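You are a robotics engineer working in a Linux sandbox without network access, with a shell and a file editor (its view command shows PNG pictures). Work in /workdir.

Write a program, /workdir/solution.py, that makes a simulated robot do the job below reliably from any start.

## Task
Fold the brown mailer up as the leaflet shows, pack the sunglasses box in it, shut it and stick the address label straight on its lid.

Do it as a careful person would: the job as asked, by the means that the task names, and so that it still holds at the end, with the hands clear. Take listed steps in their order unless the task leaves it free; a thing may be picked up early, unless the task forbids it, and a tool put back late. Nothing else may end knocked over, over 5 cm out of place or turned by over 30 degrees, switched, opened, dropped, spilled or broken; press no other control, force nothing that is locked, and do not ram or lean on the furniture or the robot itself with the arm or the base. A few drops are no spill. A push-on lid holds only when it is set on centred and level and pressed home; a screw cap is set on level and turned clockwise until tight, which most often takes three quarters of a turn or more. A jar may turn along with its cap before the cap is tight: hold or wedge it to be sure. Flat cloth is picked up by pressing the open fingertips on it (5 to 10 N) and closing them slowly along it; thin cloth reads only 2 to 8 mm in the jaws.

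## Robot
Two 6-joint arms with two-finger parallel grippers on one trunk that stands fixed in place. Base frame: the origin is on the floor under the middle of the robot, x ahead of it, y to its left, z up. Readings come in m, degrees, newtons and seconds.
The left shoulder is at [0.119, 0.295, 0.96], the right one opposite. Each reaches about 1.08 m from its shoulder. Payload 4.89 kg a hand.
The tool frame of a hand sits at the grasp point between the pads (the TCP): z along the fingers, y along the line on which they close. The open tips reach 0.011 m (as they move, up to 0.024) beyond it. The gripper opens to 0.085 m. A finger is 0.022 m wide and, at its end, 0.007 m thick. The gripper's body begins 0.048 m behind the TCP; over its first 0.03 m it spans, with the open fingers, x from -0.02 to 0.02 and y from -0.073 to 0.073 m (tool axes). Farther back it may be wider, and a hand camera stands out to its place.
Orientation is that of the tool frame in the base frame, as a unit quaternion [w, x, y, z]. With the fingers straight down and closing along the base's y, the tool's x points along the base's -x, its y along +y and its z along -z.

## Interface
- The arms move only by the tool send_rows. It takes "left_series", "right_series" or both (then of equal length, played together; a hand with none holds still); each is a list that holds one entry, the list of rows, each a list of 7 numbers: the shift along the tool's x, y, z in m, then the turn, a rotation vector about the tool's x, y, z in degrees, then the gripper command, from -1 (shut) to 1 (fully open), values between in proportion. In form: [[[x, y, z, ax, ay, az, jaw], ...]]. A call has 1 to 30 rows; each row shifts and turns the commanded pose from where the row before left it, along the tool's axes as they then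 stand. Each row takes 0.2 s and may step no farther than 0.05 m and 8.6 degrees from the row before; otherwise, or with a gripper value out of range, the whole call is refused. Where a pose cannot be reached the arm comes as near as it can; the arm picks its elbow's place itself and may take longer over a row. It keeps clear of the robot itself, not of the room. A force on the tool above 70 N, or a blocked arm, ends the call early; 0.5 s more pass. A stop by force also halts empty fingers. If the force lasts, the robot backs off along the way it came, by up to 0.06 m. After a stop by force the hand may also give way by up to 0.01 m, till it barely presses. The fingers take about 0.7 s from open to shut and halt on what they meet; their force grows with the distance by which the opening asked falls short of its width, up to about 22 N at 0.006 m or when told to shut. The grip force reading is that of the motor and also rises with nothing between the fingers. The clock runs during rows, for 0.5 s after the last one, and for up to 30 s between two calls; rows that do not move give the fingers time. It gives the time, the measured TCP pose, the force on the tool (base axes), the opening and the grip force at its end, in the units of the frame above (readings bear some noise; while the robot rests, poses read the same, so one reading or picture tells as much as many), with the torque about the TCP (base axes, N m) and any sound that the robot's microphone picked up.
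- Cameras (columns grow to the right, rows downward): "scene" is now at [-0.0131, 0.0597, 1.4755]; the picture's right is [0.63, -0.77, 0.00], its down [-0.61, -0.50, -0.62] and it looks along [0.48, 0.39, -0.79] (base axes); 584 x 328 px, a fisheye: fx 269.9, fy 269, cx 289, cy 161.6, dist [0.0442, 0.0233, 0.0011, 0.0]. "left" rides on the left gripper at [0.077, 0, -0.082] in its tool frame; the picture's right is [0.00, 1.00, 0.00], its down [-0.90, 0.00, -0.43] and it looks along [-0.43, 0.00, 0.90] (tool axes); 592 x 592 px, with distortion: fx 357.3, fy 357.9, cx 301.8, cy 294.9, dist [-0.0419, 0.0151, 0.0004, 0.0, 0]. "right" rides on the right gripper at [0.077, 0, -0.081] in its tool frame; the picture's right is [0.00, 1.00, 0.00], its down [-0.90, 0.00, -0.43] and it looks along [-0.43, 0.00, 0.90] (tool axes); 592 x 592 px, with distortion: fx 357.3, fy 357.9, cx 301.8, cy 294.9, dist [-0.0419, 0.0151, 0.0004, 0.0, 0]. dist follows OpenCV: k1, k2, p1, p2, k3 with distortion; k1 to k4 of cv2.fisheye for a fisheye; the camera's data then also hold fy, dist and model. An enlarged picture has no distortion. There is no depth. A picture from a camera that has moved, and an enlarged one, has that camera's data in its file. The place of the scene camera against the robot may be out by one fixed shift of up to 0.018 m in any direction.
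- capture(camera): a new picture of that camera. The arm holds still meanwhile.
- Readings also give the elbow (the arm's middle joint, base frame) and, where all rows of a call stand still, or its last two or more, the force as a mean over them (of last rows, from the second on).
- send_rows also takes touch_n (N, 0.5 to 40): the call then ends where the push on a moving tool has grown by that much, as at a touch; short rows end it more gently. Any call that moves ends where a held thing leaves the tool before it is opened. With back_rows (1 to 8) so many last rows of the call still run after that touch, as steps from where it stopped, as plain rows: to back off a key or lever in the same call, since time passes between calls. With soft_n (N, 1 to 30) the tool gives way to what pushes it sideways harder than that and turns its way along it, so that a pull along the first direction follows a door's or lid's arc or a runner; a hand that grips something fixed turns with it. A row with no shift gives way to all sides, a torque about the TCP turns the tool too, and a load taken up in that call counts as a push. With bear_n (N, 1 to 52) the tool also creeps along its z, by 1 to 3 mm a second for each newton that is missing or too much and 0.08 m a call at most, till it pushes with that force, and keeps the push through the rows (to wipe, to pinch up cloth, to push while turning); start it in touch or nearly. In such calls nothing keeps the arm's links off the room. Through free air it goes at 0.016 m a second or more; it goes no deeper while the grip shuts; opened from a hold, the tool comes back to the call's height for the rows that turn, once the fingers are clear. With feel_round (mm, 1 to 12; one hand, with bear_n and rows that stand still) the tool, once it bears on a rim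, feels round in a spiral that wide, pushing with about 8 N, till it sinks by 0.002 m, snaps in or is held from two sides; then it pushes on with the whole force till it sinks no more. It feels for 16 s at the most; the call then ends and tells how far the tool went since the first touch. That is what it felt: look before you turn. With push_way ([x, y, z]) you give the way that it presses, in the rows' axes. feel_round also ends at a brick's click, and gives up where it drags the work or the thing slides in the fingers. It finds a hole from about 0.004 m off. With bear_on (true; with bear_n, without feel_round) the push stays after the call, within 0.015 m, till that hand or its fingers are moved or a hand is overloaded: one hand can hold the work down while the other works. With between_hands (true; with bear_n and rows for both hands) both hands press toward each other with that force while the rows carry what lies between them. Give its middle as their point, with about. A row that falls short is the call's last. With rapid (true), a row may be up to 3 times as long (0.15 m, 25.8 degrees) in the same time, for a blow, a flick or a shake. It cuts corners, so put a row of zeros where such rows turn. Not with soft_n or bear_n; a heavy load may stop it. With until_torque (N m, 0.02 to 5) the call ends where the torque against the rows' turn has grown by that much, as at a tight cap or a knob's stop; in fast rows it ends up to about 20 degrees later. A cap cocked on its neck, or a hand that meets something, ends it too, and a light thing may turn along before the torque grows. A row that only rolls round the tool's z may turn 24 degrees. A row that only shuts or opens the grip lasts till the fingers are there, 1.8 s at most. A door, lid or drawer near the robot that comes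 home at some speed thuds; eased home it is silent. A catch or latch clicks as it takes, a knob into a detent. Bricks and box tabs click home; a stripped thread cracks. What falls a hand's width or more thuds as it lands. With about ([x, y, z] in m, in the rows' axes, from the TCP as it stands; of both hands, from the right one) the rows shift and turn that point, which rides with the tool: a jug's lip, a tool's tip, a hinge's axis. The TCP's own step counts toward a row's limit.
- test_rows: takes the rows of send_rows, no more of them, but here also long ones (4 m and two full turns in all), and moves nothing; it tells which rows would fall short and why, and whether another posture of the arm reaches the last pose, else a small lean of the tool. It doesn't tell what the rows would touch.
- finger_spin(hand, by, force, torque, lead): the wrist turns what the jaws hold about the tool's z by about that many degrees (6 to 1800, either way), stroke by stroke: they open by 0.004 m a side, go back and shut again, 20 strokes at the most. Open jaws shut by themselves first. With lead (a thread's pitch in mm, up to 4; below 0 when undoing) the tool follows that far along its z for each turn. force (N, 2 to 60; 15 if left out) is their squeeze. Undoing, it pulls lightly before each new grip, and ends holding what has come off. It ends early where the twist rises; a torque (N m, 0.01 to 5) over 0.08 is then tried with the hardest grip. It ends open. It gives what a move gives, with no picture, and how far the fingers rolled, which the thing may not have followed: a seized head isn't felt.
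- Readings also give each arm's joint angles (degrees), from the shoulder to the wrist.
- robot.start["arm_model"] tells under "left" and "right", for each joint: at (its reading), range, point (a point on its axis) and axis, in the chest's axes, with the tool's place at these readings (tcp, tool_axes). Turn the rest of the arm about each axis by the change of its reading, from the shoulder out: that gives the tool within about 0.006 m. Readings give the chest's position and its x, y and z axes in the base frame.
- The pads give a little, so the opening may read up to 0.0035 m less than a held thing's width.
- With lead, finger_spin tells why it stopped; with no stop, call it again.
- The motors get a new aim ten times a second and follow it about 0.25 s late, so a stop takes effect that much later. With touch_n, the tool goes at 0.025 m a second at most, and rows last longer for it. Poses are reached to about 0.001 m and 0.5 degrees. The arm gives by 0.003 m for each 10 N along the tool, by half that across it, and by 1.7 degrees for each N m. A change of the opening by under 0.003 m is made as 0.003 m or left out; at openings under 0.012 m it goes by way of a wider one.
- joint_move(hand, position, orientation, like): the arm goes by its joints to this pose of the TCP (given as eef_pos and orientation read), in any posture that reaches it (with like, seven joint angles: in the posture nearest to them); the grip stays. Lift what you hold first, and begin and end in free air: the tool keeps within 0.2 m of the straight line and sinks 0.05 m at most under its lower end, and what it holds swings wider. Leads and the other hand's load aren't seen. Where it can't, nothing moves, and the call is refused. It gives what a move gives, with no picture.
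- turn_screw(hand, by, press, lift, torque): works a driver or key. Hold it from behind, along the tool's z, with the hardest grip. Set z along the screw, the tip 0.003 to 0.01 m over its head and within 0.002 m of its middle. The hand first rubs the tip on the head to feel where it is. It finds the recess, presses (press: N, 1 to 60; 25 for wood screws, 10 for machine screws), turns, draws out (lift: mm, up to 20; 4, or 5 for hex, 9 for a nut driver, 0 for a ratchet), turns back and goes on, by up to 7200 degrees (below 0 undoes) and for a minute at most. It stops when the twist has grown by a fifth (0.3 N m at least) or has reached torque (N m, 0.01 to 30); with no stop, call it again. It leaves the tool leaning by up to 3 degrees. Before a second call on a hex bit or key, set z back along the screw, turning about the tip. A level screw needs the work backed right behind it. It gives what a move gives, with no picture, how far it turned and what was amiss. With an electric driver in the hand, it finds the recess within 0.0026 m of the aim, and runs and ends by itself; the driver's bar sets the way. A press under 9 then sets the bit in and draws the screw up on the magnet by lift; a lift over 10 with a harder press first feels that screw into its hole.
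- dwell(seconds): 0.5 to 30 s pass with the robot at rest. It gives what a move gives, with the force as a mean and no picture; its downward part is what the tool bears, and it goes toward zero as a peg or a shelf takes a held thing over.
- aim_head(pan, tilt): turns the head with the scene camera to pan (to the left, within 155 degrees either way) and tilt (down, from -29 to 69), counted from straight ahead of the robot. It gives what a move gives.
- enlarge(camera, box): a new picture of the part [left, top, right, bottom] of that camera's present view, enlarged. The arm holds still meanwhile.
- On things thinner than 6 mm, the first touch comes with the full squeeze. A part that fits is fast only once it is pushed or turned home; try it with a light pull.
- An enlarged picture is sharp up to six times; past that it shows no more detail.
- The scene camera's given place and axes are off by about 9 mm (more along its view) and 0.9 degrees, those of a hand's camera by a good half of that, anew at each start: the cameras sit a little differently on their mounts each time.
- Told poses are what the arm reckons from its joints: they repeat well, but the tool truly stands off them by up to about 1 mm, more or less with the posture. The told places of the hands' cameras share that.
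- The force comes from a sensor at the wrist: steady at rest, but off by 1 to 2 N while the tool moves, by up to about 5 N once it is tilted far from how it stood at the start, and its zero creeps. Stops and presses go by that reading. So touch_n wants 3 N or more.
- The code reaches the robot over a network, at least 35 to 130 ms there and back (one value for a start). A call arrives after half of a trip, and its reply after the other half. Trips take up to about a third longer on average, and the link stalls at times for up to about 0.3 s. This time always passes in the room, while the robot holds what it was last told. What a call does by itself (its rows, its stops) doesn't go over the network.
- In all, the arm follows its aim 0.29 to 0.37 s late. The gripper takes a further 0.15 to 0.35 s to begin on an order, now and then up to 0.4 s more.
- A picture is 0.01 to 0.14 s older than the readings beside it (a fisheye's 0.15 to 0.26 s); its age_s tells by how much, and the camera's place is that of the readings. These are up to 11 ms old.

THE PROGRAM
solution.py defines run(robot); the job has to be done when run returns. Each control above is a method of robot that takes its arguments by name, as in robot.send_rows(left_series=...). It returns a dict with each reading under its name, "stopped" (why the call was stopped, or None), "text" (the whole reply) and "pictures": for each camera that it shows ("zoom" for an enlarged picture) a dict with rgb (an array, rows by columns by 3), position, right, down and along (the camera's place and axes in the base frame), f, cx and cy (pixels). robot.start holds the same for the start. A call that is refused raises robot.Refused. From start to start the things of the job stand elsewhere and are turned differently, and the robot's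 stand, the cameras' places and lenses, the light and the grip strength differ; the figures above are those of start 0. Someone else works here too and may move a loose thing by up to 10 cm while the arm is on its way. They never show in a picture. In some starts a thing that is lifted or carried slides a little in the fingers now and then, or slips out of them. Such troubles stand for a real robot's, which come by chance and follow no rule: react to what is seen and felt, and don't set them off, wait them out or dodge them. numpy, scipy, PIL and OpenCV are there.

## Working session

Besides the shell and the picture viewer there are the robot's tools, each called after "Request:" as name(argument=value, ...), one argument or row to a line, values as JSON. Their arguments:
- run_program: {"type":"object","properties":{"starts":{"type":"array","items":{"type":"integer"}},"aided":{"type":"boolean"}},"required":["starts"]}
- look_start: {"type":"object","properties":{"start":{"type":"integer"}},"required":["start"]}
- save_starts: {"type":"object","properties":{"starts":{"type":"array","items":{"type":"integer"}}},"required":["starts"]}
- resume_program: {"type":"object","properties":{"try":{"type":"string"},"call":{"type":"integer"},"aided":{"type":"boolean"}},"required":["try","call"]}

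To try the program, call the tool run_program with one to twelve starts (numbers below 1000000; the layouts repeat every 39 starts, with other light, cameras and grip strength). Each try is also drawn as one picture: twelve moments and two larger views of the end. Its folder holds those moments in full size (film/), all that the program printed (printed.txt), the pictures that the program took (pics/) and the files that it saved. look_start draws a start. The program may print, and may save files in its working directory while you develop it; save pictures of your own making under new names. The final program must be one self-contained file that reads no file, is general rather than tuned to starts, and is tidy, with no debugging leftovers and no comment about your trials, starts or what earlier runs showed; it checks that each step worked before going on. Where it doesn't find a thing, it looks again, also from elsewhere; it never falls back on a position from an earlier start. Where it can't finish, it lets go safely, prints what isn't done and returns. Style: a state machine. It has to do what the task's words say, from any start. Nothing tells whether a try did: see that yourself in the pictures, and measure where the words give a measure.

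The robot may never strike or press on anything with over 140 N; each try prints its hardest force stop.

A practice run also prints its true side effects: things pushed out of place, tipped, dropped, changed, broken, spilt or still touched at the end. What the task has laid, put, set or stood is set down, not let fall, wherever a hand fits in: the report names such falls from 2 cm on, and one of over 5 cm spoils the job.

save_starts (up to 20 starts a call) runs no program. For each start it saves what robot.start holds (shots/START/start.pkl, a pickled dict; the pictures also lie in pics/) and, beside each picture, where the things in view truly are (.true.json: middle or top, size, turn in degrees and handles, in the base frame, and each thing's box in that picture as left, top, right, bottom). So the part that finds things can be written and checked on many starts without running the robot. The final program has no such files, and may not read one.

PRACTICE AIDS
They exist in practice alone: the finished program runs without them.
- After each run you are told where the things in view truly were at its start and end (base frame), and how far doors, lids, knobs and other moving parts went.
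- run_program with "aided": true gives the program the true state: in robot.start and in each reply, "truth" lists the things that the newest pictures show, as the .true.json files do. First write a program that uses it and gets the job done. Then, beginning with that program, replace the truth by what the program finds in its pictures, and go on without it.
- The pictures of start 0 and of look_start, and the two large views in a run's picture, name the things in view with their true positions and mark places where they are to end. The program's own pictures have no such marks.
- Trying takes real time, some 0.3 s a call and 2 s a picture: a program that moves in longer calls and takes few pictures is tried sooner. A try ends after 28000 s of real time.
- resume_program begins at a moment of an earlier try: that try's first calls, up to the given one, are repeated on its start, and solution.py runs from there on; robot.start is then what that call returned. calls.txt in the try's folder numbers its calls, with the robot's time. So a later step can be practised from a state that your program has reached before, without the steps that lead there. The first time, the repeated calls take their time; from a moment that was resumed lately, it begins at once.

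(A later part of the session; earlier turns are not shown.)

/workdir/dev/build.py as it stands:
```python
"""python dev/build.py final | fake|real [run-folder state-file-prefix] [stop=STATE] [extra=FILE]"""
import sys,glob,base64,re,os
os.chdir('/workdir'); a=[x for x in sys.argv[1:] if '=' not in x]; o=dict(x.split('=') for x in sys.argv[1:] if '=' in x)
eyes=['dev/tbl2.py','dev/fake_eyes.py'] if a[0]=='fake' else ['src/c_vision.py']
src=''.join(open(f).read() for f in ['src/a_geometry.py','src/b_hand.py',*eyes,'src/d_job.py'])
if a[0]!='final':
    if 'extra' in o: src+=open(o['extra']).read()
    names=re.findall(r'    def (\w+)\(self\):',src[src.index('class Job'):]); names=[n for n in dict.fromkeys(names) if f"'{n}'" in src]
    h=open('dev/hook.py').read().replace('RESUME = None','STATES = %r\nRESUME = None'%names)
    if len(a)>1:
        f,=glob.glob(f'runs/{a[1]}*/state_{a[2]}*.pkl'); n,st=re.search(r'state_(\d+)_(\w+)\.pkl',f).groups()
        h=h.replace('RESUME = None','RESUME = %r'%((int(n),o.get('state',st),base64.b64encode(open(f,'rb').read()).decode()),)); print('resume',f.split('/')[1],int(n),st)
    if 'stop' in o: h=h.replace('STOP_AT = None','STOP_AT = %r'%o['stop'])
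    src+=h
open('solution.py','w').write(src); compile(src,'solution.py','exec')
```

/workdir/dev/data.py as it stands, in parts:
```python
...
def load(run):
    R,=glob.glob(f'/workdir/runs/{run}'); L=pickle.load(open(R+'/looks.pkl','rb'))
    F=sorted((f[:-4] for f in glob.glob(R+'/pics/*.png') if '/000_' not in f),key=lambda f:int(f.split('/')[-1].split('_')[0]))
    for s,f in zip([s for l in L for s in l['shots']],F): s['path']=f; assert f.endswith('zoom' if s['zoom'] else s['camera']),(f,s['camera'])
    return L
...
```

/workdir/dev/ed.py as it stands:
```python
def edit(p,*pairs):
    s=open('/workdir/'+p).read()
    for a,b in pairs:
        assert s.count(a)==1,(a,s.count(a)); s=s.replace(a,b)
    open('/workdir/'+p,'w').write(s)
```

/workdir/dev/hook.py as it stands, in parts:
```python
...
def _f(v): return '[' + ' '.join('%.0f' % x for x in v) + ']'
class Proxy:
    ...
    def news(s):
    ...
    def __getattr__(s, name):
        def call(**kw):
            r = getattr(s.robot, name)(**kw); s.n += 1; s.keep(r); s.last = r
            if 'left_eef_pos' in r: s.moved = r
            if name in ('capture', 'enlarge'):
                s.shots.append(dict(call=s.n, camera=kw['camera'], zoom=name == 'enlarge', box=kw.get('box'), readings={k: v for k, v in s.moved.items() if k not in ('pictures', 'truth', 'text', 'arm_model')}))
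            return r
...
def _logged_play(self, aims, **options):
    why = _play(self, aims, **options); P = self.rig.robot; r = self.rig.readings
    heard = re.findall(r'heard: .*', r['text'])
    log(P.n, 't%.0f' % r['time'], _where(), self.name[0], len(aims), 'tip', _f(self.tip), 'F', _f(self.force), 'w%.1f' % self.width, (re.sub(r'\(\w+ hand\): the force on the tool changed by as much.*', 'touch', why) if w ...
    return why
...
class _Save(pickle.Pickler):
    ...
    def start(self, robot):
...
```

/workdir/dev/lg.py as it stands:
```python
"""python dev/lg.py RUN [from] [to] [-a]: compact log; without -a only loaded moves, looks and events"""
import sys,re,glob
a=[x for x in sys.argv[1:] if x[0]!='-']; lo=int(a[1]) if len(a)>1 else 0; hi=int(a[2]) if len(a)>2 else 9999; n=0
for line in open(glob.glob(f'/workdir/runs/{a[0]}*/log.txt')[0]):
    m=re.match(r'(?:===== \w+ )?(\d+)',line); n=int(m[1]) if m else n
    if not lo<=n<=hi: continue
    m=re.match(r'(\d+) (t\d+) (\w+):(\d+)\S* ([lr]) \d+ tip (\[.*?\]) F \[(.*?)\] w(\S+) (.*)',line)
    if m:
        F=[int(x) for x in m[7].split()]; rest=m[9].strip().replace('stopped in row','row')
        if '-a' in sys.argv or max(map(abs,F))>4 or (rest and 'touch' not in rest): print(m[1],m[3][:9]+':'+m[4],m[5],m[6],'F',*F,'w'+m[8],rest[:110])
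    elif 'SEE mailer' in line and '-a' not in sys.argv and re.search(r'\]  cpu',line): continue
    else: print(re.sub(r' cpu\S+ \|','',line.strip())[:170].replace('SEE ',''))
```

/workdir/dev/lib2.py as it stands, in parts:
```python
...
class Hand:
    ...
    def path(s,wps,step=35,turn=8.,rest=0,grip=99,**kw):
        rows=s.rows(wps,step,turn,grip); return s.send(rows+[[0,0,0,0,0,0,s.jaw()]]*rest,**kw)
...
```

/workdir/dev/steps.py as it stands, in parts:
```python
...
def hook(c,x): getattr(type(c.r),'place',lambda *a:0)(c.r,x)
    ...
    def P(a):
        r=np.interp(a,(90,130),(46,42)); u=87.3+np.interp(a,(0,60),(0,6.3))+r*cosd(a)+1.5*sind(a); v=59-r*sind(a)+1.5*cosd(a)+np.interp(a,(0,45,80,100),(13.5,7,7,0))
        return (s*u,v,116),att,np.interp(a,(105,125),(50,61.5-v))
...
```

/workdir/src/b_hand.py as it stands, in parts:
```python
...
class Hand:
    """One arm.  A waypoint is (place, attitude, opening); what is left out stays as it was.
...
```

Request:
run_program(
  starts=[82,87,97,109,91,114],
  aided=true,
)

```text
start 82: the program ran to its end; ended at 767 s after 415 calls; force stops 0; side effects: none; picture: runs/054_start82/film.png
truly, at the start (base frame, m): brown mailer middle [0.629, -0.25, 0.741], turned -78.0 degrees; sunglasses box middle [0.537, -0.544, 0.758], turned 81.0 degrees; brown mailer inside top [0.633, -0.249, 0.743], turned -78.0 degrees; address label middle [0.714, -0.597, 0.815], turned -97.0 degrees; brown mailer right front ear middle [0.566, -0.386, 0.741], turned to -0.0 degrees (shut 90.0, open 0.0); brown mailer right inner wall middle [0.669, -0.445, 0.741], turned to 0.0 degrees (shut 90.0, open 0.0); brown mailer right wall top middle [0.662, -0.411, 0.741], turned to 0.0 degrees (shut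 90.0, open 0.0); brown mailer left front ear middle [0.518, -0.149, 0.741], turned to -0.0 degrees (shut 90.0, open 0.0); brown mailer right outer wall middle [0.655, -0.377, 0.741], turned to -0.0 degrees (shut 90.0, open 0.0); label feeder middle [0.747, -0.6, 0.777], turned -97.0 degrees; brown mailer front wall middle [0.541, -0.268, 0.741], turned to 0.0 degrees (shut 90.0, open 0.0); brown mailer left inner wall middle [0.589, -0.055, 0.741], turned to 0.0 degrees (shut 90.0, open 0.0); brown mailer left wall top middle [0.596, -0.088, 0.741], turned to 0.0 degrees (shut 90.0, open 0.0); brow pad middle [0.593, 0.043, 0.754], turned -90.0 degrees; brown mailer left outer wall middle [0.603, -0.122, 0.741], turned to -0.0 degrees (shut 90.0, open 0.0); brow pad middle [0.593, 0.129, 0.754], turned -90.0 degrees
truly, at the end (base frame, m): brown mailer middle [0.667, -0.258, 0.741], turned -74.0 degrees; sunglasses box middle [0.677, -0.254, 0.761], turned 106.0 degrees; brown mailer inside top [0.671, -0.256, 0.743], turned -74.0 degrees; address label middle [0.671, -0.271, 0.804], turned -75.0 degrees; brown mailer lid middle [0.668, -0.257, 0.802], turned to 91.5 degrees (shut 90.0, open 0.0); brown mailer right wall top middle [0.693, -0.349, 0.805], turned to 87.8 degrees (shut 90.0, open 0.0); brown mailer left wall top middle [0.642, -0.166, 0.805], turned to 89.0 degrees (shut 90.0, open 0.0); brown mailer front wall middle [0.61, -0.273, 0.773], turned to 89.4 degrees (shut 90.0, open 0.0); brown mailer tuck flap middle [0.613, -0.273, 0.772], turned to 88.1 degrees (shut 90.0, open 0.0); brown mailer right lid wing middle [0.691, -0.341, 0.779], turned to 91.1 degrees (shut 90.0, open 0.0); brown mailer right front ear middle [0.661, -0.358, 0.772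], turned to 89.5 degrees (shut 90.0, open 0.0); brown mailer right inner wall middle [0.692, -0.346, 0.774], turned to 91.6 degrees (shut 90.0, open 0.0); brown mailer right outer wall middle [0.694, -0.352, 0.773], turned to 89.6 degrees (shut 90.0, open 0.0); brown mailer left lid wing middle [0.645, -0.174, 0.779], turned to 91.6 degrees (shut 90.0, open 0.0); brown mailer left front ear middle [0.61, -0.175, 0.772], turned to 89.5 degrees (shut 90.0, open 0.0); brown mailer back wall middle [0.724, -0.242, 0.773], turned to 90.8 degrees (shut 90.0, open 0.0)
truly, parts that move: brown mailer right front ear turns from 90 (shut) to 0 (open) degrees: -0 at the start, -2 to 159.8 on the way, 89.5 at the end; brown mailer right inner wall turns from 90 (shut) to 0 (open) degrees: 0 at the start, 0 to 108.5 on the way, 91.6 at the end; brown mailer right wall top turns from 90 (shut) to 0 (open) degrees: 0 at the start, 0 to 98.8 on the way, 87.8 at the end; brown mailer left front ear turns from 90 (shut) to 0 (open) degrees: -0 at the start, -2 to 161.6 on the way, 89.5 at the end; brown mailer right outer wall turns from 90 (shut) to 0 (open) degrees: -0 at the start, -0 to 90.4 on the way, 89.6 at the end; brown mailer front wall turns from 90 (shut) to 0 (open) degrees: 0 at the start, -1 to 135.4 on the way, 89.4 at the end; brown mailer left inner wall turns from 90 (shut) to 0 (open) degrees: 0 at the start, 0 to 109.6 on the way, 90.4 at the end; brown mailer left wall top turns from 90 (shut) to 0 (open) degrees: 0 at the start, -0.4 to 96 on the way, 89 at the end
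0 survey; 20 make_room; 32 make_room; 32 align; 54 lift_back; 78 raise_back; 107 raise_front; 130 present_side; 145 fold_ears; 161 raise_side; 170 roll_side; 183 fold_wing; 197 present_side; 213 fold_ears; 229 raise_side; 238 roll_side; 251 crease_tuck; 262 fold_wing; 273 face_front; 282 fetch_box; 294 fetch_box; 294 pick_box; 308 pack; 326 face_front; 326 shut; 351 peel_label; 369 stick_label; 386 rub_label; The label lies 0.7 degrees from straight.
The mailer is folded, packed, shut and labelled.

start 87: the program ran to its end; ended at 825 s after 452 calls; force stops 0; side effects: none; picture: runs/054_start87/film.png
truly, at the start (base frame, m): brown mailer middle [0.644, 0.346, 0.741], turned -92.0 degrees; sunglasses box middle [0.885, 0.113, 0.758], turned 109.0 degrees; brown mailer inside top [0.648, 0.346, 0.743], turned -92.0 degrees; address label middle [1.015, 0.234, 0.815], turned -62.0 degrees; ear grip middle [0.474, 0.535, 0.764], turned -45.0 degrees; side shield middle [0.526, 0.587, 0.772], turned -45.0 degrees; brow pad middle [0.424, 0.485, 0.754], turned -45.0 degrees; left sport temple middle [0.578, 0.647, 0.816], turned -45.0 degrees; brown mailer left front ear middle [0.559, 0.47, 0.741], turned to -0.0 degrees (shut 90.0, open 0.0); ear grip middle [0.413, 0.595, 0.764], turned -45.0 degrees; side shield middle [0.465, 0.647, 0.772], turned -45.0 degrees; brow pad middle [0.363, 0.546, 0.754], turned -45.0 degrees; right sport temple middle [0.525, 0.699, 0.816], turned -45.0 degrees; brown mailer front wall middle [0.554, 0.349, 0.741], turned to 0.0 degrees (shut 90.0, open 0.0); brown mailer left outer wall middle [0.648, 0.476, 0.741], turned to -0.0 degrees (shut 90.0, open 0.0); brown mailer left wall top middle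 [0.649, 0.511, 0.741], turned to 0.0 degrees (shut 90.0, open 0.0)
truly, at the end (base frame, m): brown mailer middle [0.686, 0.321, 0.741], turned -100.0 degrees; sunglasses box middle [0.694, 0.318, 0.761], turned -100.0 degrees; brown mailer inside top [0.69, 0.32, 0.743], turned -100.0 degrees; address label middle [0.687, 0.304, 0.804], turned -100.0 degrees; brown mailer lid middle [0.687, 0.32, 0.802], turned to 91.5 degrees (shut 90.0, open 0.0); brown mailer right wall top middle [0.67, 0.227, 0.805], turned to 85.6 degrees (shut 90.0, open 0.0); brown mailer left wall top middle [0.702, 0.414, 0.805], turned to 86.6 degrees (shut 90.0, open 0.0); brown mailer front wall middle [0.628, 0.331, 0.773], turned to 89.4 degrees (shut 90.0, open 0.0); brown mailer tuck flap middle [0.631, 0.33, 0.772], turned to 88.1 degrees (shut 90.0, open 0.0); brown mailer right lid wing middle [0.672, 0.235, 0.779], turned to 91.4 degrees (shut 90.0, open 0.0); brown mailer right front ear middle [0.637, 0.233, 0.772], turned to 89.5 degrees (shut 90.0, open 0.0); brown mailer right inner wall middle [0.67, 0.231, 0.774], turned to 93.8 degrees (shut 90.0, open 0.0); brown mailer right outer wall middle [0.669, 0.223, 0.773], turned to 89.6 degrees (shut 90.0, open 0.0); brown mailer left lid wing middle [0.702, 0.405, 0.779], turned to 91.8 degrees (shut 90.0, open 0.0); brown mailer left front ear middle [0.67, 0.42, 0.772], turned to 89.5 degrees (shut 90.0, open 0.0); brown mailer back wall middle [0.744, 0.31, 0.773], turned to 90.8 degrees (shut 90.0, open 0.0)
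truly, parts that move: brown mailer left front ear turns from 90 (shut) to 0 (open) degrees: -0 at the start, -2.6 to 160.9 on the way, 89.5 at the end; brown mailer front wall turns from 90 (shut) to 0 (open) degrees: 0 at the start, -1 to 135.7 on the way, 89.4 at the end; brown mailer left outer wall turns from 90 (shut) to 0 (open) degrees: -0 at the start, -0 to 90.4 on the way, 89.6 at the end; brown mailer left wall top turns from 90 (shut) to 0 (open) degrees: 0 at the start, 0 to 99 on the way, 86.6 at the end; brown mailer back wall turns from 90 (shut) to 0 (open) degrees: -0 at the start, -0.6 to 160.6 on the way, 90.8 at the end; brown mailer left back ear turns from 90 (shut) to 0 (open) degrees: 0 at the start, -72.7 to 157.7 on the way, 89.5 at the end; brown mailer lid turns from 90 (shut) to 0 (open) degrees: -0 at the start, -1 to 91.5 on the way, 91.5 at the end; brown mailer right outer wall turns from 90 (shut) to 0 (open) degrees: -0 at the start, -0.3 to 90.4 on the way, 89.6 at the end
0 survey; 20 make_room; 32 make_room; 32 align; 89 lift_back; 113 raise_back; 142 raise_front; 165 present_side; 180 fold_ears; 196 raise_side; 205 roll_side; 218 fold_wing; 232 present_side; 248 fold_ears; 264 raise_side; 273 roll_side; 286 crease_tuck; 297 fold_wing; 308 face_front; 317 fetch_box; 329 fetch_box; 329 pick_box; 343 pack; 362 face_front; 362 shut; 387 peel_label; 406 stick_label; 423 rub_label; The label lies 0.0 degrees from straight.
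The mailer is folded, packed, shut and labelled.

start 97: the program ran to its end; ended at 849 s after 459 calls; force stops 0; side effects: none; picture: runs/054_start97/film.png
truly, at the start (base frame, m): brown mailer middle [0.706, -0.21, 0.741], turned -29.0 degrees; sunglasses box middle [0.645, -0.444, 0.758], turned -108.0 degrees; brown mailer inside top [0.708, -0.207, 0.743], turned -29.0 degrees; address label middle [0.786, -0.477, 0.815], turned -79.0 degrees; brow pad middle [0.593, 0.143, 0.754], turned -90.0 degrees; ear grip middle [0.663, 0.143, 0.764], turned -90.0 degrees; brown mailer left back ear middle [0.644, -0.073, 0.741], turned to 0.0 degrees (shut 90.0, open 0.0); brown mailer left lid wing middle [0.698, 0.001, 0.741], turned to 0.0 degrees (shut 90.0, open 0.0); side shield middle [0.736, 0.143, 0.772], turned -90.0 degrees; brown mailer left inner wall middle [0.532, -0.113, 0.741], turned to 0.0 degrees (shut 90.0, open 0.0); brow pad middle [0.593, 0.229, 0.754], turned -90.0 degrees; brown mailer left wall top middle [0.562, -0.129, 0.741], turned to -0.0 degrees (shut 90.0, open 0.0); ear grip middle [0.663, 0.229, 0.764], turned -90.0 degrees; brown mailer left outer wall middle [0.592, -0.146, 0.741], turned to -0.0 degrees (shut 90.0, open 0.0); left sport temple middle [0.816, 0.149, 0.816], turned -90.0 degrees; side shield middle [0.736, 0.229, 0.772], turned -90.0 degrees
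truly, at the end (base frame, m): brown mailer middle [0.661, -0.156, 0.741], turned -65.0 degrees; sunglasses box middle [0.667, -0.153, 0.761], turned -65.0 degrees; brown mailer inside top [0.665, -0.154, 0.743], turned -65.0 degrees; address label middle [0.667, -0.17, 0.804], turned -66.0 degrees; brown mailer lid middle [0.662, -0.156, 0.802], turned to 91.5 degrees (shut 90.0, open 0.0); brown mailer right wall top middle [0.701, -0.242, 0.805], turned to 87.1 degrees (shut 90.0, open 0.0); brown mailer left wall top middle [0.621, -0.07, 0.805], turned to 87.0 degrees (shut 90.0, open 0.0); brown mailer front wall middle [0.608, -0.181, 0.773], turned to 89.4 degrees (shut 90.0, open 0.0); brown mailer tuck flap middle [0.61, -0.18, 0.772], turned to 88.1 degrees (shut 90.0, open 0.0); brown mailer right lid wing middle [0.698, -0.234, 0.779], turned to 92.5 degrees (shut 90.0, open 0.0); brown mailer right front ear middle [0.671, -0.256, 0.772], turned to 89.5 degrees (shut 90.0, open 0.0); brown mailer right inner wall middle [0.7, -0.239, 0.774], turned to 92.2 degrees (shut 90.0, open 0.0); brown mailer right outer wall middle [0.703, -0.245, 0.773], turned to 89.6 degrees (shut 90.0, open 0.0); brown mailer left lid wing middle [0.626, -0.077, 0.779], turned to 91.5 degrees (shut 90.0, open 0.0); brown mailer left front ear middle [0.591, -0.084, 0.772], turned to 89.6 degrees (shut 90.0, open 0.0); brown mailer back wall middle [0.715, -0.131, 0.773], turned to 90.7 degrees (shut 90.0, open 0.0)
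truly, parts that move: brown mailer left back ear turns from 90 (shut) to 0 (open) degrees: 0 at the start, -73.8 to 155.5 on the way, 89.5 at the end; brown mailer left lid wing turns from 90 (shut) to 0 (open) degrees: 0 at the start, 0 to 155.9 on the way, 91.5 at the end; brown mailer left inner wall turns from 90 (shut) to 0 (open) degrees: 0 at the start, 0 to 109.5 on the way, 92.3 at the end; brown mailer left wall top turns from 90 (shut) to 0 (open) degrees: -0 at the start, -0.3 to 96.6 on the way, 87 at the end; brown mailer left outer wall turns from 90 (shut) to 0 (open) degrees: -0 at the start, -0 to 90.5 on the way, 89.6 at the end; brown mailer left front ear turns from 90 (shut) to 0 (open) degrees: -0 at the start, -2 to 162.5 on the way, 89.6 at the end; brown mailer back wall turns from 90 (shut) to 0 (open) degrees: -0 at the start, -0.7 to 161 on the way, 90.7 at the end; brown mailer front wall turns from 90 (shut) to 0 (open) degrees: 0 at the start, -1.5 to 135.4 on the way, 89.4 at the end
0 survey; 20 make_room; 32 make_room; 32 align; 98 lift_back; 122 raise_back; 151 raise_front; 174 present_side; 189 fold_ears; 205 raise_side; 214 roll_side; 227 fold_wing; 241 present_side; 257 fold_ears; 273 raise_side; 282 roll_side; 295 crease_tuck; 306 fold_wing; 317 face_front; 326 fetch_box; 338 fetch_box; 338 pick_box; 352 pack; 370 face_front; 370 shut; 395 peel_label; 413 stick_label; 430 rub_label; The label lies 0.9 degrees from straight.
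The mailer is folded, packed, shut and labelled.

start 109: the program ran to its end; ended at 760 s after 428 calls; force stops 0; side effects: none; picture: runs/054_start109/film.png
truly, at the start (base frame, m): brown mailer middle [0.618, -0.133, 0.741], turned -80.0 degrees; sunglasses box middle [0.541, -0.483, 0.758], turned -125.0 degrees; brown mailer inside top [0.622, -0.132, 0.743], turned -80.0 degrees; address label middle [0.751, -0.465, 0.815], turned -97.0 degrees; brown mailer left outer wall middle [0.595, -0.005, 0.741], turned to -0.0 degrees (shut 90.0, open 0.0); brown mailer left wall top middle [0.589, 0.03, 0.741], turned to 0.0 degrees (shut 90.0, open 0.0); brown mailer left front ear middle [0.509, -0.029, 0.741], turned to -0.0 degrees (shut 90.0, open 0.0); brown mailer left inner wall middle [0.584, 0.063, 0.741], turned to 0.0 degrees (shut 90.0, open 0.0); ear grip middle [0.613, 0.143, 0.764], turned -90.0 degrees; brown mailer left back ear middle [0.685, 0.002, 0.741], turned to 0.0 degrees (shut 90.0, open 0.0); brow pad middle [0.543, 0.143, 0.754], turned -90.0 degrees; brown mailer front wall middle [0.529, -0.148, 0.741], turned to 0.0 degrees (shut 90.0, open 0.0); side shield middle [0.687, 0.143, 0.772], turned -90.0 degrees; left sport temple middle [0.766, 0.149, 0.816], turned -90.0 degrees; brown mailer back wall middle [0.707, -0.117, 0.741], turned to -0.0 degrees (shut 90.0, open 0.0); brown mailer right front ear middle [0.551, -0.267, 0.741], turned to -0.0 degrees (shut 90.0, open 0.0)
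truly, at the end (base frame, m): brown mailer middle [0.537, -0.215, 0.741], turned -107.0 degrees; sunglasses box middle [0.553, -0.213, 0.761], turned -100.0 degrees; brown mailer inside top [0.541, -0.216, 0.743], turned -107.0 degrees; address label middle [0.751, -0.465, 0.815], turned -97.0 degrees; brown mailer tuck flap middle [0.538, -0.215, 0.928], turned to 42.7 degrees (shut 90.0, open 0.0); brown mailer right lid wing middle [0.53, -0.302, 0.853], turned to 93.5 degrees (shut 90.0, open 0.0); brown mailer lid middle [0.577, -0.227, 0.859], turned to 16.9 degrees (shut 90.0, open 0.0); brown mailer left lid wing middle [0.582, -0.137, 0.853], turned to 88.0 degrees (shut 90.0, open 0.0); brown mailer right wall top middle [0.509, -0.306, 0.805], turned to 86.6 degrees (shut 90.0, open 0.0); brown mailer left wall top middle [0.565, -0.124, 0.805], turned to 85.9 degrees (shut 90.0, open 0.0); brown mailer front wall middle [0.481, -0.197, 0.773], turned to 90.4 degrees (shut 90.0, open 0.0); brown mailer right front ear middle [0.477, -0.296, 0.772], turned to 89.5 degrees (shut 90.0, open 0.0); brown mailer right inner wall middle [0.51, -0.302, 0.774], turned to 92.7 degrees (shut 90.0, open 0.0); brown mailer right outer wall middle [0.508, -0.309, 0.773], turned to 89.6 degrees (shut 90.0, open 0.0); brown mailer right back ear middle [0.54, -0.315, 0.772], turned to 89.5 degrees (shut 90.0, open 0.0); brow pad middle [0.543, 0.229, 0.754], turned -90.0 degrees
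truly, parts that move: brown mailer left outer wall turns from 90 (shut) to 0 (open) degrees: -0 at the start, -0 to 90.5 on the way, 89.6 at the end; brown mailer left wall top turns from 90 (shut) to 0 (open) degrees: 0 at the start, -0.3 to 96.4 on the way, 85.9 at the end; brown mailer left front ear turns from 90 (shut) to 0 (open) degrees: -0 at the start, -1.6 to 160.3 on the way, 89.5 at the end; brown mailer left inner wall turns from 90 (shut) to 0 (open) degrees: 0 at the start, 0 to 109.5 on the way, 93.4 at the end; brown mailer left back ear turns from 90 (shut) to 0 (open) degrees: 0 at the start, -73.3 to 156.9 on the way, 89.5 at the end; brown mailer front wall turns from 90 (shut) to 0 (open) degrees: 0 at the start, -1.1 to 135.1 on the way, 90.4 at the end; brown mailer back wall turns from 90 (shut) to 0 (open) degrees: -0 at the start, -0.6 to 160.8 on the way, 90 at the end; brown mailer right front ear turns from 90 (shut) to 0 (open) degrees: -0 at the start, -1.6 to 160.9 on the way, 89.5 at the end
0 survey; 20 make_room; 20 align; 54 lift_back; 78 raise_back; 107 raise_front; 130 present_side; 145 fold_ears; 161 raise_side; 170 roll_side; 184 fold_wing; 198 present_side; 214 fold_ears; 230 raise_side; 239 roll_side; 252 crease_tuck; TROUBLE the left arm stopped: out of reach
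crease_tuck: the left arm stopped: out of reach
261 recover; 270 present_side; 285 crease_tuck; 288 fold_wing; 299 face_front; 308 fetch_box; 320 fetch_box; 320 pick_box; 334 pack; 352 face_front; 352 shut; TROUBLE the lid is not shut
shut: the lid is not shut
376 recover; 383 face_front; TROUBLE the mailer has moved
face_front: the mailer has moved
391 recover; 398 face_front; TROUBLE the mailer has moved
face_front: the mailer has moved
406 recover; 413 face_front; TROUBLE the mailer has moved
face_front: the mailer has moved
421 recover; Not done: shutting the mailer, sticking the label on

start 91: the program ran to its end; ended at 831 s after 451 calls; force stops 0; side effects: none; picture: runs/054_start91/film.png
truly, at the start (base frame, m): brown mailer middle [0.649, 0.355, 0.741], turned -6.0 degrees; sunglasses box middle [0.822, 0.116, 0.758], turned 163.0 degrees; brown mailer inside top [0.649, 0.359, 0.743], turned -6.0 degrees; address label middle [0.938, 0.283, 0.815], turned -40.0 degrees; ear grip middle [0.403, 0.605, 0.764], turned -45.0 degrees; brow pad middle [0.354, 0.556, 0.754], turned -45.0 degrees; side shield middle [0.455, 0.657, 0.772], turned -45.0 degrees; brown mailer left inner wall middle [0.451, 0.375, 0.741], turned to 0.0 degrees (shut 90.0, open 0.0); brown mailer left back ear middle [0.537, 0.456, 0.741], turned to 0.0 degrees (shut 90.0, open 0.0); brown mailer left wall top middle [0.485, 0.372, 0.741], turned to 0.0 degrees (shut 90.0, open 0.0); brown mailer left lid wing middle [0.558, 0.545, 0.741], turned to 0.0 degrees (shut 90.0, open 0.0); ear grip middle [0.342, 0.666, 0.764], turned -45.0 degrees; brow pad middle [0.293, 0.617, 0.754], turned -45.0 degrees; left sport temple middle [0.507, 0.717,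 0.816], turned -45.0 degrees; brown mailer left outer wall middle [0.519, 0.368, 0.741], turned to -0.0 degrees (shut 90.0, open 0.0); side shield middle [0.394, 0.718, 0.772], turned -45.0 degrees
truly, at the end (base frame, m): brown mailer middle [0.608, 0.395, 0.741], turned -92.0 degrees; sunglasses box middle [0.618, 0.393, 0.761], turned -92.0 degrees; brown mailer inside top [0.612, 0.395, 0.743], turned -92.0 degrees; address label middle [0.608, 0.379, 0.804], turned -93.0 degrees; brown mailer lid middle [0.608, 0.395, 0.802], turned to 91.5 degrees (shut 90.0, open 0.0); brown mailer right wall top middle [0.604, 0.3, 0.805], turned to 85.7 degrees (shut 90.0, open 0.0); brown mailer left wall top middle [0.611, 0.49, 0.805], turned to 85.5 degrees (shut 90.0, open 0.0); brown mailer front wall middle [0.548, 0.397, 0.773], turned to 89.4 degrees (shut 90.0, open 0.0); brown mailer tuck flap middle [0.551, 0.397, 0.772], turned to 88.1 degrees (shut 90.0, open 0.0); brown mailer right lid wing middle [0.605, 0.309, 0.779], turned to 91.6 degrees (shut 90.0, open 0.0); brown mailer right front ear middle [0.571, 0.301, 0.772], turned to 89.6 degrees (shut 90.0, open 0.0); brown mailer right inner wall middle [0.604, 0.304, 0.774], turned to 93.6 degrees (shut 90.0, open 0.0); brown mailer left lid wing middle [0.612, 0.481, 0.779], turned to 91.8 degrees (shut 90.0, open 0.0); brown mailer right outer wall middle [0.604, 0.297, 0.773], turned to 89.6 degrees (shut 90.0, open 0.0); brown mailer left front ear middle [0.578, 0.491, 0.772], turned to 89.5 degrees (shut 90.0, open 0.0); brown mailer back wall middle [0.666, 0.393, 0.773], turned to 90.8 degrees (shut 90.0, open 0.0)
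truly, parts that move: brown mailer left inner wall turns from 90 (shut) to 0 (open) degrees: 0 at the start, 0 to 110 on the way, 93.8 at the end; brown mailer left back ear turns from 90 (shut) to 0 (open) degrees: 0 at the start, -74.5 to 158.5 on the way, 89.5 at the end; brown mailer left wall top turns from 90 (shut) to 0 (open) degrees: 0 at the start, 0 to 98.9 on the way, 85.5 at the end; brown mailer left lid wing turns from 90 (shut) to 0 (open) degrees: 0 at the start, 0 to 156.8 on the way, 91.8 at the end; brown mailer left outer wall turns from 90 (shut) to 0 (open) degrees: -0 at the start, -0 to 90.4 on the way, 89.6 at the end; brown mailer back wall turns from 90 (shut) to 0 (open) degrees: -0 at the start, -0.6 to 161.2 on the way, 90.8 at the end; brown mailer lid turns from 90 (shut) to 0 (open) degrees: -0 at the start, -0.6 to 91.5 on the way, 91.5 at the end; brown mailer right back ear turns from 90 (shut) to 0 (open) degrees: 0 at the start, -74.5 to 154.7 on the way, 89.5 at the end
0 survey; 20 make_room; 20 align; 87 lift_back; 111 raise_back; 140 raise_front; 163 present_side; 178 fold_ears; 194 raise_side; 203 roll_side; 217 fold_wing; 231 present_side; 247 fold_ears; 263 raise_side; 272 roll_side; 285 crease_tuck; 296 fold_wing; 307 face_front; 316 fetch_box; 328 fetch_box; 328 pick_box; 342 pack; 361 face_front; 361 shut; 386 peel_label; 405 stick_label; 422 rub_label; The label lies 0.4 degrees from straight.
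The mailer is folded, packed, shut and labelled.

start 114: the program ran to its end; ended at 884 s after 490 calls; force stops 0; side effects: none; picture: runs/054_start114/film.png
truly, at the start (base frame, m): brown mailer middle [0.693, 0.417, 0.741], turned 37.0 degrees; sunglasses box middle [0.811, 0.137, 0.758], turned 71.0 degrees; brown mailer inside top [0.691, 0.42, 0.743], turned 37.0 degrees; address label middle [0.923, 0.31, 0.815], turned -33.0 degrees; brown mailer left back ear middle [0.543, 0.417, 0.741], turned to 0.0 degrees (shut 90.0, open 0.0); brown mailer left lid wing middle [0.497, 0.496, 0.741], turned to 0.0 degrees (shut 90.0, open 0.0); brown mailer left inner wall middle [0.533, 0.299, 0.741], turned to 0.0 degrees (shut 90.0, open 0.0); brown mailer left wall top middle [0.561, 0.319, 0.741], turned to 0.0 degrees (shut 90.0, open 0.0); brow pad middle [0.354, 0.556, 0.754], turned -45.0 degrees; brown mailer left outer wall middle [0.589, 0.34, 0.741], turned to -0.0 degrees (shut 90.0, open 0.0); ear grip middle [0.403, 0.605, 0.764], turned -45.0 degrees; brown mailer lid middle [0.587, 0.561, 0.741], turned to -0.0 degrees (shut 90.0, open 0.0); brown mailer back wall middle [0.639, 0.49, 0.741], turned to -0.0 degrees (shut 90.0, open 0.0); side shield middle [0.455, 0.657, 0.772], turned -45.0 degrees; brow pad middle [0.293, 0.617, 0.754], turned -45.0 degrees; brown mailer left front ear middle [0.649, 0.273, 0.741], turned to -0.0 degrees (shut 90.0, open 0.0)
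truly, at the end (base frame, m): brown mailer middle [0.605, 0.395, 0.741], turned -94.0 degrees; sunglasses box middle [0.614, 0.394, 0.761], turned -95.0 degrees; brown mailer inside top [0.609, 0.395, 0.743], turned -94.0 degrees; address label middle [0.607, 0.381, 0.804], turned -95.0 degrees; brown mailer lid middle [0.606, 0.395, 0.802], turned to 91.5 degrees (shut 90.0, open 0.0); brown mailer right wall top middle [0.598, 0.3, 0.805], turned to 85.8 degrees (shut 90.0, open 0.0); brown mailer left wall top middle [0.613, 0.49, 0.805], turned to 85.8 degrees (shut 90.0, open 0.0); brown mailer front wall middle [0.546, 0.4, 0.773], turned to 89.4 degrees (shut 90.0, open 0.0); brown mailer tuck flap middle [0.549, 0.4, 0.772], turned to 88.1 degrees (shut 90.0, open 0.0); brown mailer right lid wing middle [0.6, 0.309, 0.779], turned to 92.3 degrees (shut 90.0, open 0.0); brown mailer right front ear middle [0.565, 0.303, 0.772], turned to 89.5 degrees (shut 90.0, open 0.0); brown mailer right inner wall middle [0.598, 0.304, 0.774], turned to 93.5 degrees (shut 90.0, open 0.0); brown mailer right outer wall middle [0.598, 0.297, 0.773], turned to 89.6 degrees (shut 90.0, open 0.0); brown mailer left lid wing middle [0.613, 0.481, 0.779], turned to 91.6 degrees (shut 90.0, open 0.0); brown mailer left front ear middle [0.58, 0.493, 0.772], turned to 89.5 degrees (shut 90.0, open 0.0); brown mailer back wall middle [0.664, 0.391, 0.773], turned to 90.8 degrees (shut 90.0, open 0.0)
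truly, parts that move: brown mailer left back ear turns from 90 (shut) to 0 (open) degrees: 0 at the start, -73.6 to 158.5 on the way, 89.5 at the end; brown mailer left lid wing turns from 90 (shut) to 0 (open) degrees: 0 at the start, 0 to 156.1 on the way, 91.6 at the end; brown mailer left inner wall turns from 90 (shut) to 0 (open) degrees: 0 at the start, 0 to 110.3 on the way, 93.5 at the end; brown mailer left wall top turns from 90 (shut) to 0 (open) degrees: 0 at the start, 0 to 98.9 on the way, 85.8 at the end; brown mailer left outer wall turns from 90 (shut) to 0 (open) degrees: -0 at the start, -0 to 90.4 on the way, 89.6 at the end; brown mailer lid turns from 90 (shut) to 0 (open) degrees: -0 at the start, -0.9 to 91.5 on the way, 91.5 at the end; brown mailer back wall turns from 90 (shut) to 0 (open) degrees: -0 at the start, -0.6 to 160.9 on the way, 90.8 at the end; brown mailer left front ear turns from 90 (shut) to 0 (open) degrees: -0 at the start, -2.3 to 160.8 on the way, 89.5 at the end
0 survey; 20 make_room; 20 align; 109 lift_back; 133 raise_back; 162 raise_front; 185 present_side; 200 fold_ears; 216 raise_side; 225 roll_side; 238 fold_wing; 252 present_side; 268 fold_ears; 284 raise_side; 293 roll_side; 306 crease_tuck; 317 fold_wing; 328 face_front; 337 fetch_box; TROUBLE the left hand did not land where it should
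fetch_box: the left hand did not land where it should
343 recover; 354 face_front; 354 fetch_box; 366 fetch_box; 366 pick_box; 380 pack; 400 face_front; 400 shut; 425 peel_label; 444 stick_label; 461 rub_label; The label lies 0.1 degrees from straight.
The mailer is folded, packed, shut and labelled.
```

```bash
cd /workdir; python dev/lg.py 054_start109 252 300 -a | cut -c1-200 | grep -vE "sight|stand_off|hover"; grep "^261\|^260" runs/054_start109/log.txt | cut -c1-700
```

```text
252 roll_side:1508 l [97 -20 145] F 0 -1 -2 w0.0 
===== crease_tuck 252
253 crease_tu:1518 l [220 20 228] F -3 4 -1 w49.9 
255 mailer [-484 105 -140] err -0.7 -0.4 0.4 
256 crease_tu:1523 l [60 59 210] F -3 6 -2 w49.9 
257 crease_tu:1524 l [56 58 211] F -4 6 -2 w2.9 lid=0 tuck=-0
258 crease_tu:1527 l [58 25 175] F -11 4 2 w2.9 M=[-485 103 1 -141] bw=89 lid=2 tuck=96
259 crease_tu:1528 l [58 29 195] F -10 6 1 w2.9 bw=90 tuck=59
260 crease_tu:1529 l [59 30 195] F -3 5 -3 w36.0 M=[-485 103 2 -141] tuck=50
261 crease_tu:1530 l [124 29 195] F -4 5 -2 w36.0 time: 510.9 left_eef_pos: [0.4362, -0.0188, 0.935] left_orientation: [0.4, -0.06, 0.709, -0.578] left_ft_force
TROUBLE crease_tuck the left arm stopped: out of reach
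===== recover 261
262 free_hand:1019 l [126 29 195] F -4 5 -2 w49.9 
263 free_hand:1020 l [126 29 206] F -4 5 -2 w49.9 
264 free_hand:1019 r [-46 -57 20] F 1 1 0 w13.9 M=[-485 103 1 -141]
265 free_hand:1020 r [-88 -56 194] F 1 1 0 w13.9 M=[-484 104 1 -141] lid=1 lwing=84
270 mailer [-483 105 -142] err -1.1 -0.1 -0.8 tuck8
===== present_side 270
274 mailer [-483 104 -141] err -0.7 0.3 -0.6 
275 take_hold:1375 r [-40 -64 79] F 1 0 1 w32.5 
278 mailer [-483 105 -141] err -1.0 -0.0 -0.6 
279 take_hold:1378 r [-40 -61 28] F 1 1 1 w32.5 
280 take_hold:1380 r [-47 -58 28] F 1 1 0 w13.6 
281 take_hold:1381 r [-47 -58 28] F 2 1 0 w2.9 M=[-484 103 2 -141]
282 carry:1410 r [-42 -57 28] F -1 0 4 w2.9 M=[-486 99 2 -141]
283 present_s:1423 r [-47 -59 28] F 2 3 15 w2.9 
285 mailer [-486 100 -141] err -0.8 -0.9 -0.1 
===== crease_tuck 285
286 crease_tu:1518 l [220 20 230] F -3 3 -1 w49.9 
288 mailer [-486 100 -141] err -1.0 -1.2 -0.1 tuck46
===== fold_wing 288
289 fold_wing:1552 l [200 90 150] F -3 3 -1 w49.9 
291 mailer [-486 101 -141] err -1.4 -1.6 0.1 
292 fold_wing:1554 l [133 90 116] F -3 4 -1 w49.9 M=[-486 100 2 -141]
293 fold_wing:1555 l [55 44 116] F -2 4 -2 w16.8 M=[-485 100 2 -140] lid=-0 rwing=160
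294 fold_wing:1555 l [55 44 116] F -3 3 -1 w16.8 
295 fold_wing:1556 l [110 24 116] F -5 4 -2 w49.6 rwing=94
296 fold_wing:1557 l [200 30 150] F -4 4 -2 w49.6 lid=-1
298 mailer [-485 101 -140] err -0.8 -0.8 -0.5 
===== face_front 299
300 face_fron:1580 r [-47 -59 28] F 2 3 16 w2.9 
260 t510 crease_tuck:1529<work:995 l 1 tip [59 30 195] F [-3 5 -3] w36.0  M=[-485 103 2 -141] tuck=50
261 t511 crease_tuck:1530<work:995 l 14 tip [124 29 195] F [-4 5 -2] w36.0 time: 510.9 left_eef_pos: [0.4362, -0.0188, 0.935] left_orientation: [0.4, -0.06, 0.709, -0.578] left_ft_force: [-1.4, -6.0, -2.1] left_ft_torque: [-0.16, -0.29, 0.67] left_gripper_width: 0.036 left_finger_force: 0.2 left_joint angles: [25.0, 50.7, 0.0, 132.5, 272.5, 64.5, 59.8] left_elbow: [0.3552, 0.2739, 1.2291] left hand out of reach, approached as far as the arm can: row 3 (row 3: joint 4 at its end (1 is at the shoulder); short by 0.026 m and 0.0 degrees) right_eef_pos: [0.6288, -0.1178, 0 
```

```bash
cd /workdir && python dev/lg.py 054_start109 340 400 -a | cut -c1-170; python dev/lg.py 054_start114 337 356 -a | cut -c1-170
```

```text
342 posed (array([ 530.12618792, -198.6674887 ,  832.1247862 ]), array([[-0.44578888, -0.87135338, -0.20497697
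343 pack:1645 r [-2 -24 98] F -1 -2 -1 w53.1 B=[-433 145 96 27]
344 pack:1646 r [-1 6 32] F -2 -1 1 w53.1 row 21 touch B=[-446 172 29 27]
345 pack:1650 r [-2 5 34] F -2 -1 0 w62.9 M=[-442 165 1 26] B=[-447 173 21 26]
346 pack:1651 r [-0 -91 156] F -1 0 0 w62.9 
349 mailer [-441 164 27] err 0.2 -1.3 0.5 
352 shows 0.8223684210526315
===== face_front 352
===== shut 352
353 hover:1094 l [-168 -1 174] F 3 -1 -2 w0.0 
356 mailer [-441 164 27] err 0.4 -1.0 0.4 
357 hold_down:1110 l [-141 -1 127] F 2 -1 -2 w0.0 
358 hold_down:1110 l [-104 -1 62] F 3 -1 0 w0.0 row 22 touch
359 hold_down:1110 l [-104 -1 61] F 0 -3 15 w0.0 
361 mailer [-441 165 27] err 1.0 -0.8 0.5 
362 shut:1676 r [-1 89 270] F 1 0 1 w2.0 
363 shut:1676 r [-1 84 145] F 2 1 2 w0.0 
364 shut:1677 r [0 -3 122] F 2 2 2 w0.0 M=[-420 112 1 10] B=[-425 136 21 11] lwt=86 liw=93 bw=91 lid=10 tuck=49
365 shut:1678 r [-0 -3 123] F 1 1 2 w68.7 M=[-405 56 1 12] B=[-411 83 21 13] lid=13
366 shut:1679 r [-0 -3 122] F -2 0 2 w34.8 M=[-400 45 1 12] B=[-408 72 21 13] lid=17
367 shut:1680 r [-1 -19 97] F -3 0 1 w34.8 M=[-395 31 3 10] B=[-403 58 25 10] lid=46 lwing=88
368 shut:1681 r [-0 -19 96] F -1 -1 1 w54.8 M=[-389 12 1 7] B=[-395 41 21 7] lid=23
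369 shut:1682 r [-0 -25 66] F 0 -1 1 w54.8 
370 shut:1683 r [-0 -25 37] F 0 -1 2 w54.8 M=[-389 11 1 7] B=[-395 40 21 7]
371 shut:1684 r [-1 -26 200] F -1 -1 0 w54.8 
372 shut:1685 l [-163 -1 128] F 3 -1 -1 w0.0 
373 stand_off:1119 l [-462 20 416] F 3 -1 -2 w85.3 
376 mailer [-391 11 7] err -1.3 0.1 -0.5 lid23
TROUBLE shut the lid is not shut
===== recover 376
377 free_hand:1019 r [-14 108 203] F -1 -1 -1 w68.7 
378 free_hand:1020 r [-14 108 215] F 0 0 0 w68.7 
379 stand_off:1119 l [-477 17 424] F 3 -1 -3 w85.3 
380 sight:1125 r [36 3 447] F -1 -1 0 w85.3 
383 mailer [-390 12 7] err -0.7 1.1 -0.4 lid21 tuck49
===== face_front 383
384 hover:1094 r [-39 -104 139] F 1 0 1 w32.5 
387 mailer [-389 12 7] err 0.0 0.7 -0.5 
388 take_hold:1375 r [-40 -65 81] F 1 0 1 w32.5 M=[-391 43 1 -2] B=[-395 68 21 -1] lid=22 tuck=50
391 mailer [-391 44 -2] err 0.5 0.9 -0.6 
TROUBLE face_front the mailer has moved
===== recover 391
392 free_hand:1019 r [-26 -102 83] F 1 0 1 w46.4 
393 free_hand:1020 r [-52 -107 200] F 0 0 1 w46.4 lid=21 tuck=48
394 stand_off:1119 l [-471 -90 424] F 3 0 -2 w85.3 
395 sight:1125 r [38 -25 447] F -1 -1 0 w85.3 bw=90
398 mailer [-392 44 -2] err -0.2 0.8 -0.5 lid20 tuck47
===== face_front 398
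399 hover:1094 r [-40 -103 139] F 1 1 1 w31.6 
337 mailer [-442 164 -49] err -1.7 0.3 0.1 
===== fetch_box 337
PLAN shove_box [-40 -29]
338 over_box:1170 l [-153 86 262] F 0 0 1 w0.0 
341 box [-120 124 116] err 1.4 -0.0 -0.1
342 shove_box:1184 l [-124 117 63] F 0 0 1 w0.0 B=[-114 169 18 117]
343 shove_box:1184 l [-120 121 26] F 0 0 1 w0.0 B=[-108 213 18 117]
TROUBLE fetch_box the left hand did not land where it should
===== recover 343
344 free_hand:1019 l [-120 122 26] F 0 0 1 w14.1 
345 free_hand:1020 l [-144 97 200] F 0 1 0 w14.1 
346 stand_off:1119 r [376 -255 424] F 1 -2 -1 w85.2 
347 sight:1125 l [2 -88 448] F 0 1 1 w85.2 
350 mailer [-442 164 -49] err -1.7 0.1 0.0 
351 sight:1125 l [84 -37 448] F 0 0 0 w85.2 
354 box [-108 214 117] err 1.5 -0.1 0.1
354 find_box [-108 214 117] err 1.5 -0.1 0.1
===== face_front 354
===== fetch_box 354
PLAN shove_box [-52 -119]
355 over_box:1170 l [-144 179 266] F 0 1 1 w0.0 
```

```bash
cd /workdir && for r in runs/054_* runs/050_start78 runs/050_start90 runs/047_*; do echo -n "${r:5}: "; awk '/===== shut/{f=1} /===== peel/{f=0} f' $r/log.txt | grep -E " shut:|hold_down" | tail -14 | sed -E 's/^([0-9]+) t[0-9]+ (\w+):([0-9]+).* F \[([^]]*)\].*/\0/' | awk '{m=""; if (match($0,/M=\[[^]]*\]/)) m=substr($0,RSTART,RLENGTH); l=""; if (match($0,/ lid=[-0-9]+/)) l=substr($0,RSTART,RLENGTH); if (m!=""||l!="") printf "%s %s%s; ", $1, m, l}'; awk '/===== shut/{f=1} f' $r/log.txt | grep -E "SEE mailer" | head -1 | cut -c1-40; done; grep -E "^36[2-4] " runs/054_start109/log.txt | cut -c1-100
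```

```text
054_start109: 364 M=[-420 112 1 10] lid=10; 365 M=[-405 56 1 12] lid=13; 366 M=[-400 45 1 12] lid=17; 367 M=[-395 31 3 10] lid=46; 368 M=[-389 12 1 7] lid=23; 370 M=[-389 11 1 7]; 356 SEE mailer [-441 164 27] err 0.4 -1.
054_start114: 407 M=[-443 161 1 -49]; 412  lid=45; 413 M=[-444 161 1 -49] lid=44; 414  lid=46; 415  lid=47; 416  lid=68; 418  lid=89; 419  lid=91; 404 SEE mailer [-444 161 -49] err -0.5 0
054_start82: 332 M=[-443 165 1 16]; 338 M=[-443 164 1 16] lid=46; 340  lid=49; 341  lid=50; 342 M=[-443 166 1 16] lid=71; 343  lid=70; 344  lid=89; 345  lid=91; 330 SEE mailer [-443 165 16] err 1.3 1.0
054_start87: 368 M=[-444 164 1 -55]; 374  lid=45; 375 M=[-446 163 1 -54] lid=44; 376 M=[-445 164 1 -54] lid=47; 377  lid=48; 378  lid=68; 380  lid=89; 381  lid=91; 366 SEE mailer [-443 162 -55] err 1.3 -0
054_start91: 373 M=[-441 162 1 -48] lid=45; 374 M=[-444 160 1 -46] lid=43; 375  lid=46; 376 M=[-443 161 1 -46] lid=47; 377 M=[-443 161 1 -47] lid=68; 378 M=[-446 161 1 -46] lid=67; 379  lid=89; 380  lid=91; 365 SEE mailer [-441 161 -48] err -0.5 -
054_start97: 382 M=[-441 165 1 24] lid=45; 383 M=[-440 165 1 24]; 384  lid=47; 386  lid=68; 387  lid=67; 388  lid=88; 389  lid=91; 390 M=[-440 166 1 24]; 374 SEE mailer [-442 166 24] err -0.2 -0
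050_start78: 366 M=[-442 162 1 -51] lid=44; 367 M=[-443 161 1 -50]; 368  lid=46; 369  lid=47; 370  lid=68; 371 M=[-444 161 1 -49] lid=66; 372  lid=88; 373  lid=91; 358 SEE mailer [-440 162 -51] err 0.7 0.
050_start90: 447  lid=45; 448 M=[-444 162 1 -48]; 449 M=[-445 163 1 -48] lid=47; 450  lid=46; 451 M=[-444 163 1 -48] lid=67; 452  lid=66; 453  lid=88; 454  lid=91; 399 SEE mailer [-441 162 -48] err 0.2 -0
047_start47: 389 M=[-444 163 1 24] lid=46; 391  lid=47; 392 M=[-444 164 1 25] lid=48; 393  lid=69; 394  lid=70; 395  lid=89; 396  lid=91; 381 SEE mailer [-444 163 25] err 0.2 -0.
047_start61: 389 M=[-440 164 1 -48]; 394 M=[-441 163 1 -48] lid=45; 395 M=[-442 163 1 -47] lid=44; 396  lid=47; 397  lid=48; 398 M=[-442 163 1 -48] lid=68; 399 M=[-442 163 1 -47]; 400  lid=89; 401  lid=91; 386 SEE mailer [-439 162 -49] err 2.1 0.
362 t668 shut:1676<work:995 r 30 tip [-1 89 270] F [1 -0 1] w2.0  
363 t670 shut:1676<work:995 r 6 tip [-1 84 145] F [2 1 2] w0.0  
364 t674 shut:1677<work:995 r 16 tip [0 -3 122] F [2 2 2] w0.0  M=[-420 112 1 10] B=[-425 136 21 11]
```

```bash
cd /workdir && python - <<'E'
import sys; sys.path.insert(0,'dev')
from ed import edit
edit('dev/hook.py',("*heard, P.news())","*heard, *['PIN%s%s' % (_f(h.tip), _f(h.force)) for h in self.rig.hands if h is not self and h.pinning], P.news())"))
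import pickle
d=pickle.load(open('shots/2/start.pkl','rb')); print(d['arm_model']['left']['range'])
E
cat > /tmp/x_shut.py <<'E'

_mv = Hand.move
def _split(self, *w, **o):
    if len(w) == 14 and o.get('step') == 8:
        for i in range(0, 14, 2): _mv(self, *w[i:i+2], step=8)
        raise SystemExit
    return _mv(self, *w, **o)
Hand.move = _split
E
python dev/build.py real 054_start109 352_shut extra=/tmp/x_shut.py; grep -n "limit\|range\|RANGE" dev/dry2.py dev/kin.py dev/dry.py | head
```

```text
[[-170.0, 170.0], [-95.0, 112.0], [0.0, 0.0], [2.0, 164.0], [-66.0, 273.0], [-170.0, 170.0], [-175.0, 175.0]]
resume 054_start109 352 shut
dev/kin.py:10:        s.at=np.array(m['at'])[IDX]; s.rng=np.array(m['range'])[IDX]
dev/kin.py:15:        for i in range(6):
dev/kin.py:21:        for _ in range(it):
dev/dry.py:11:FIX=np.vstack([box((-58,-30),(-20,20),(83,125)),box((65,100),(-14,14),(83,120)),box((20,65),(-12,12),(100,120)),box((-21,21),(-44,44),(48,100),4)]+[[(38*np.cos(a),38*np.sin(a),-b) for a in np.arange(0,6.28,.5) for b in (100,120,140)]])
dev/dry.py:61:        for i in range(len(kw[hs[0]+'_series'][0])):
```

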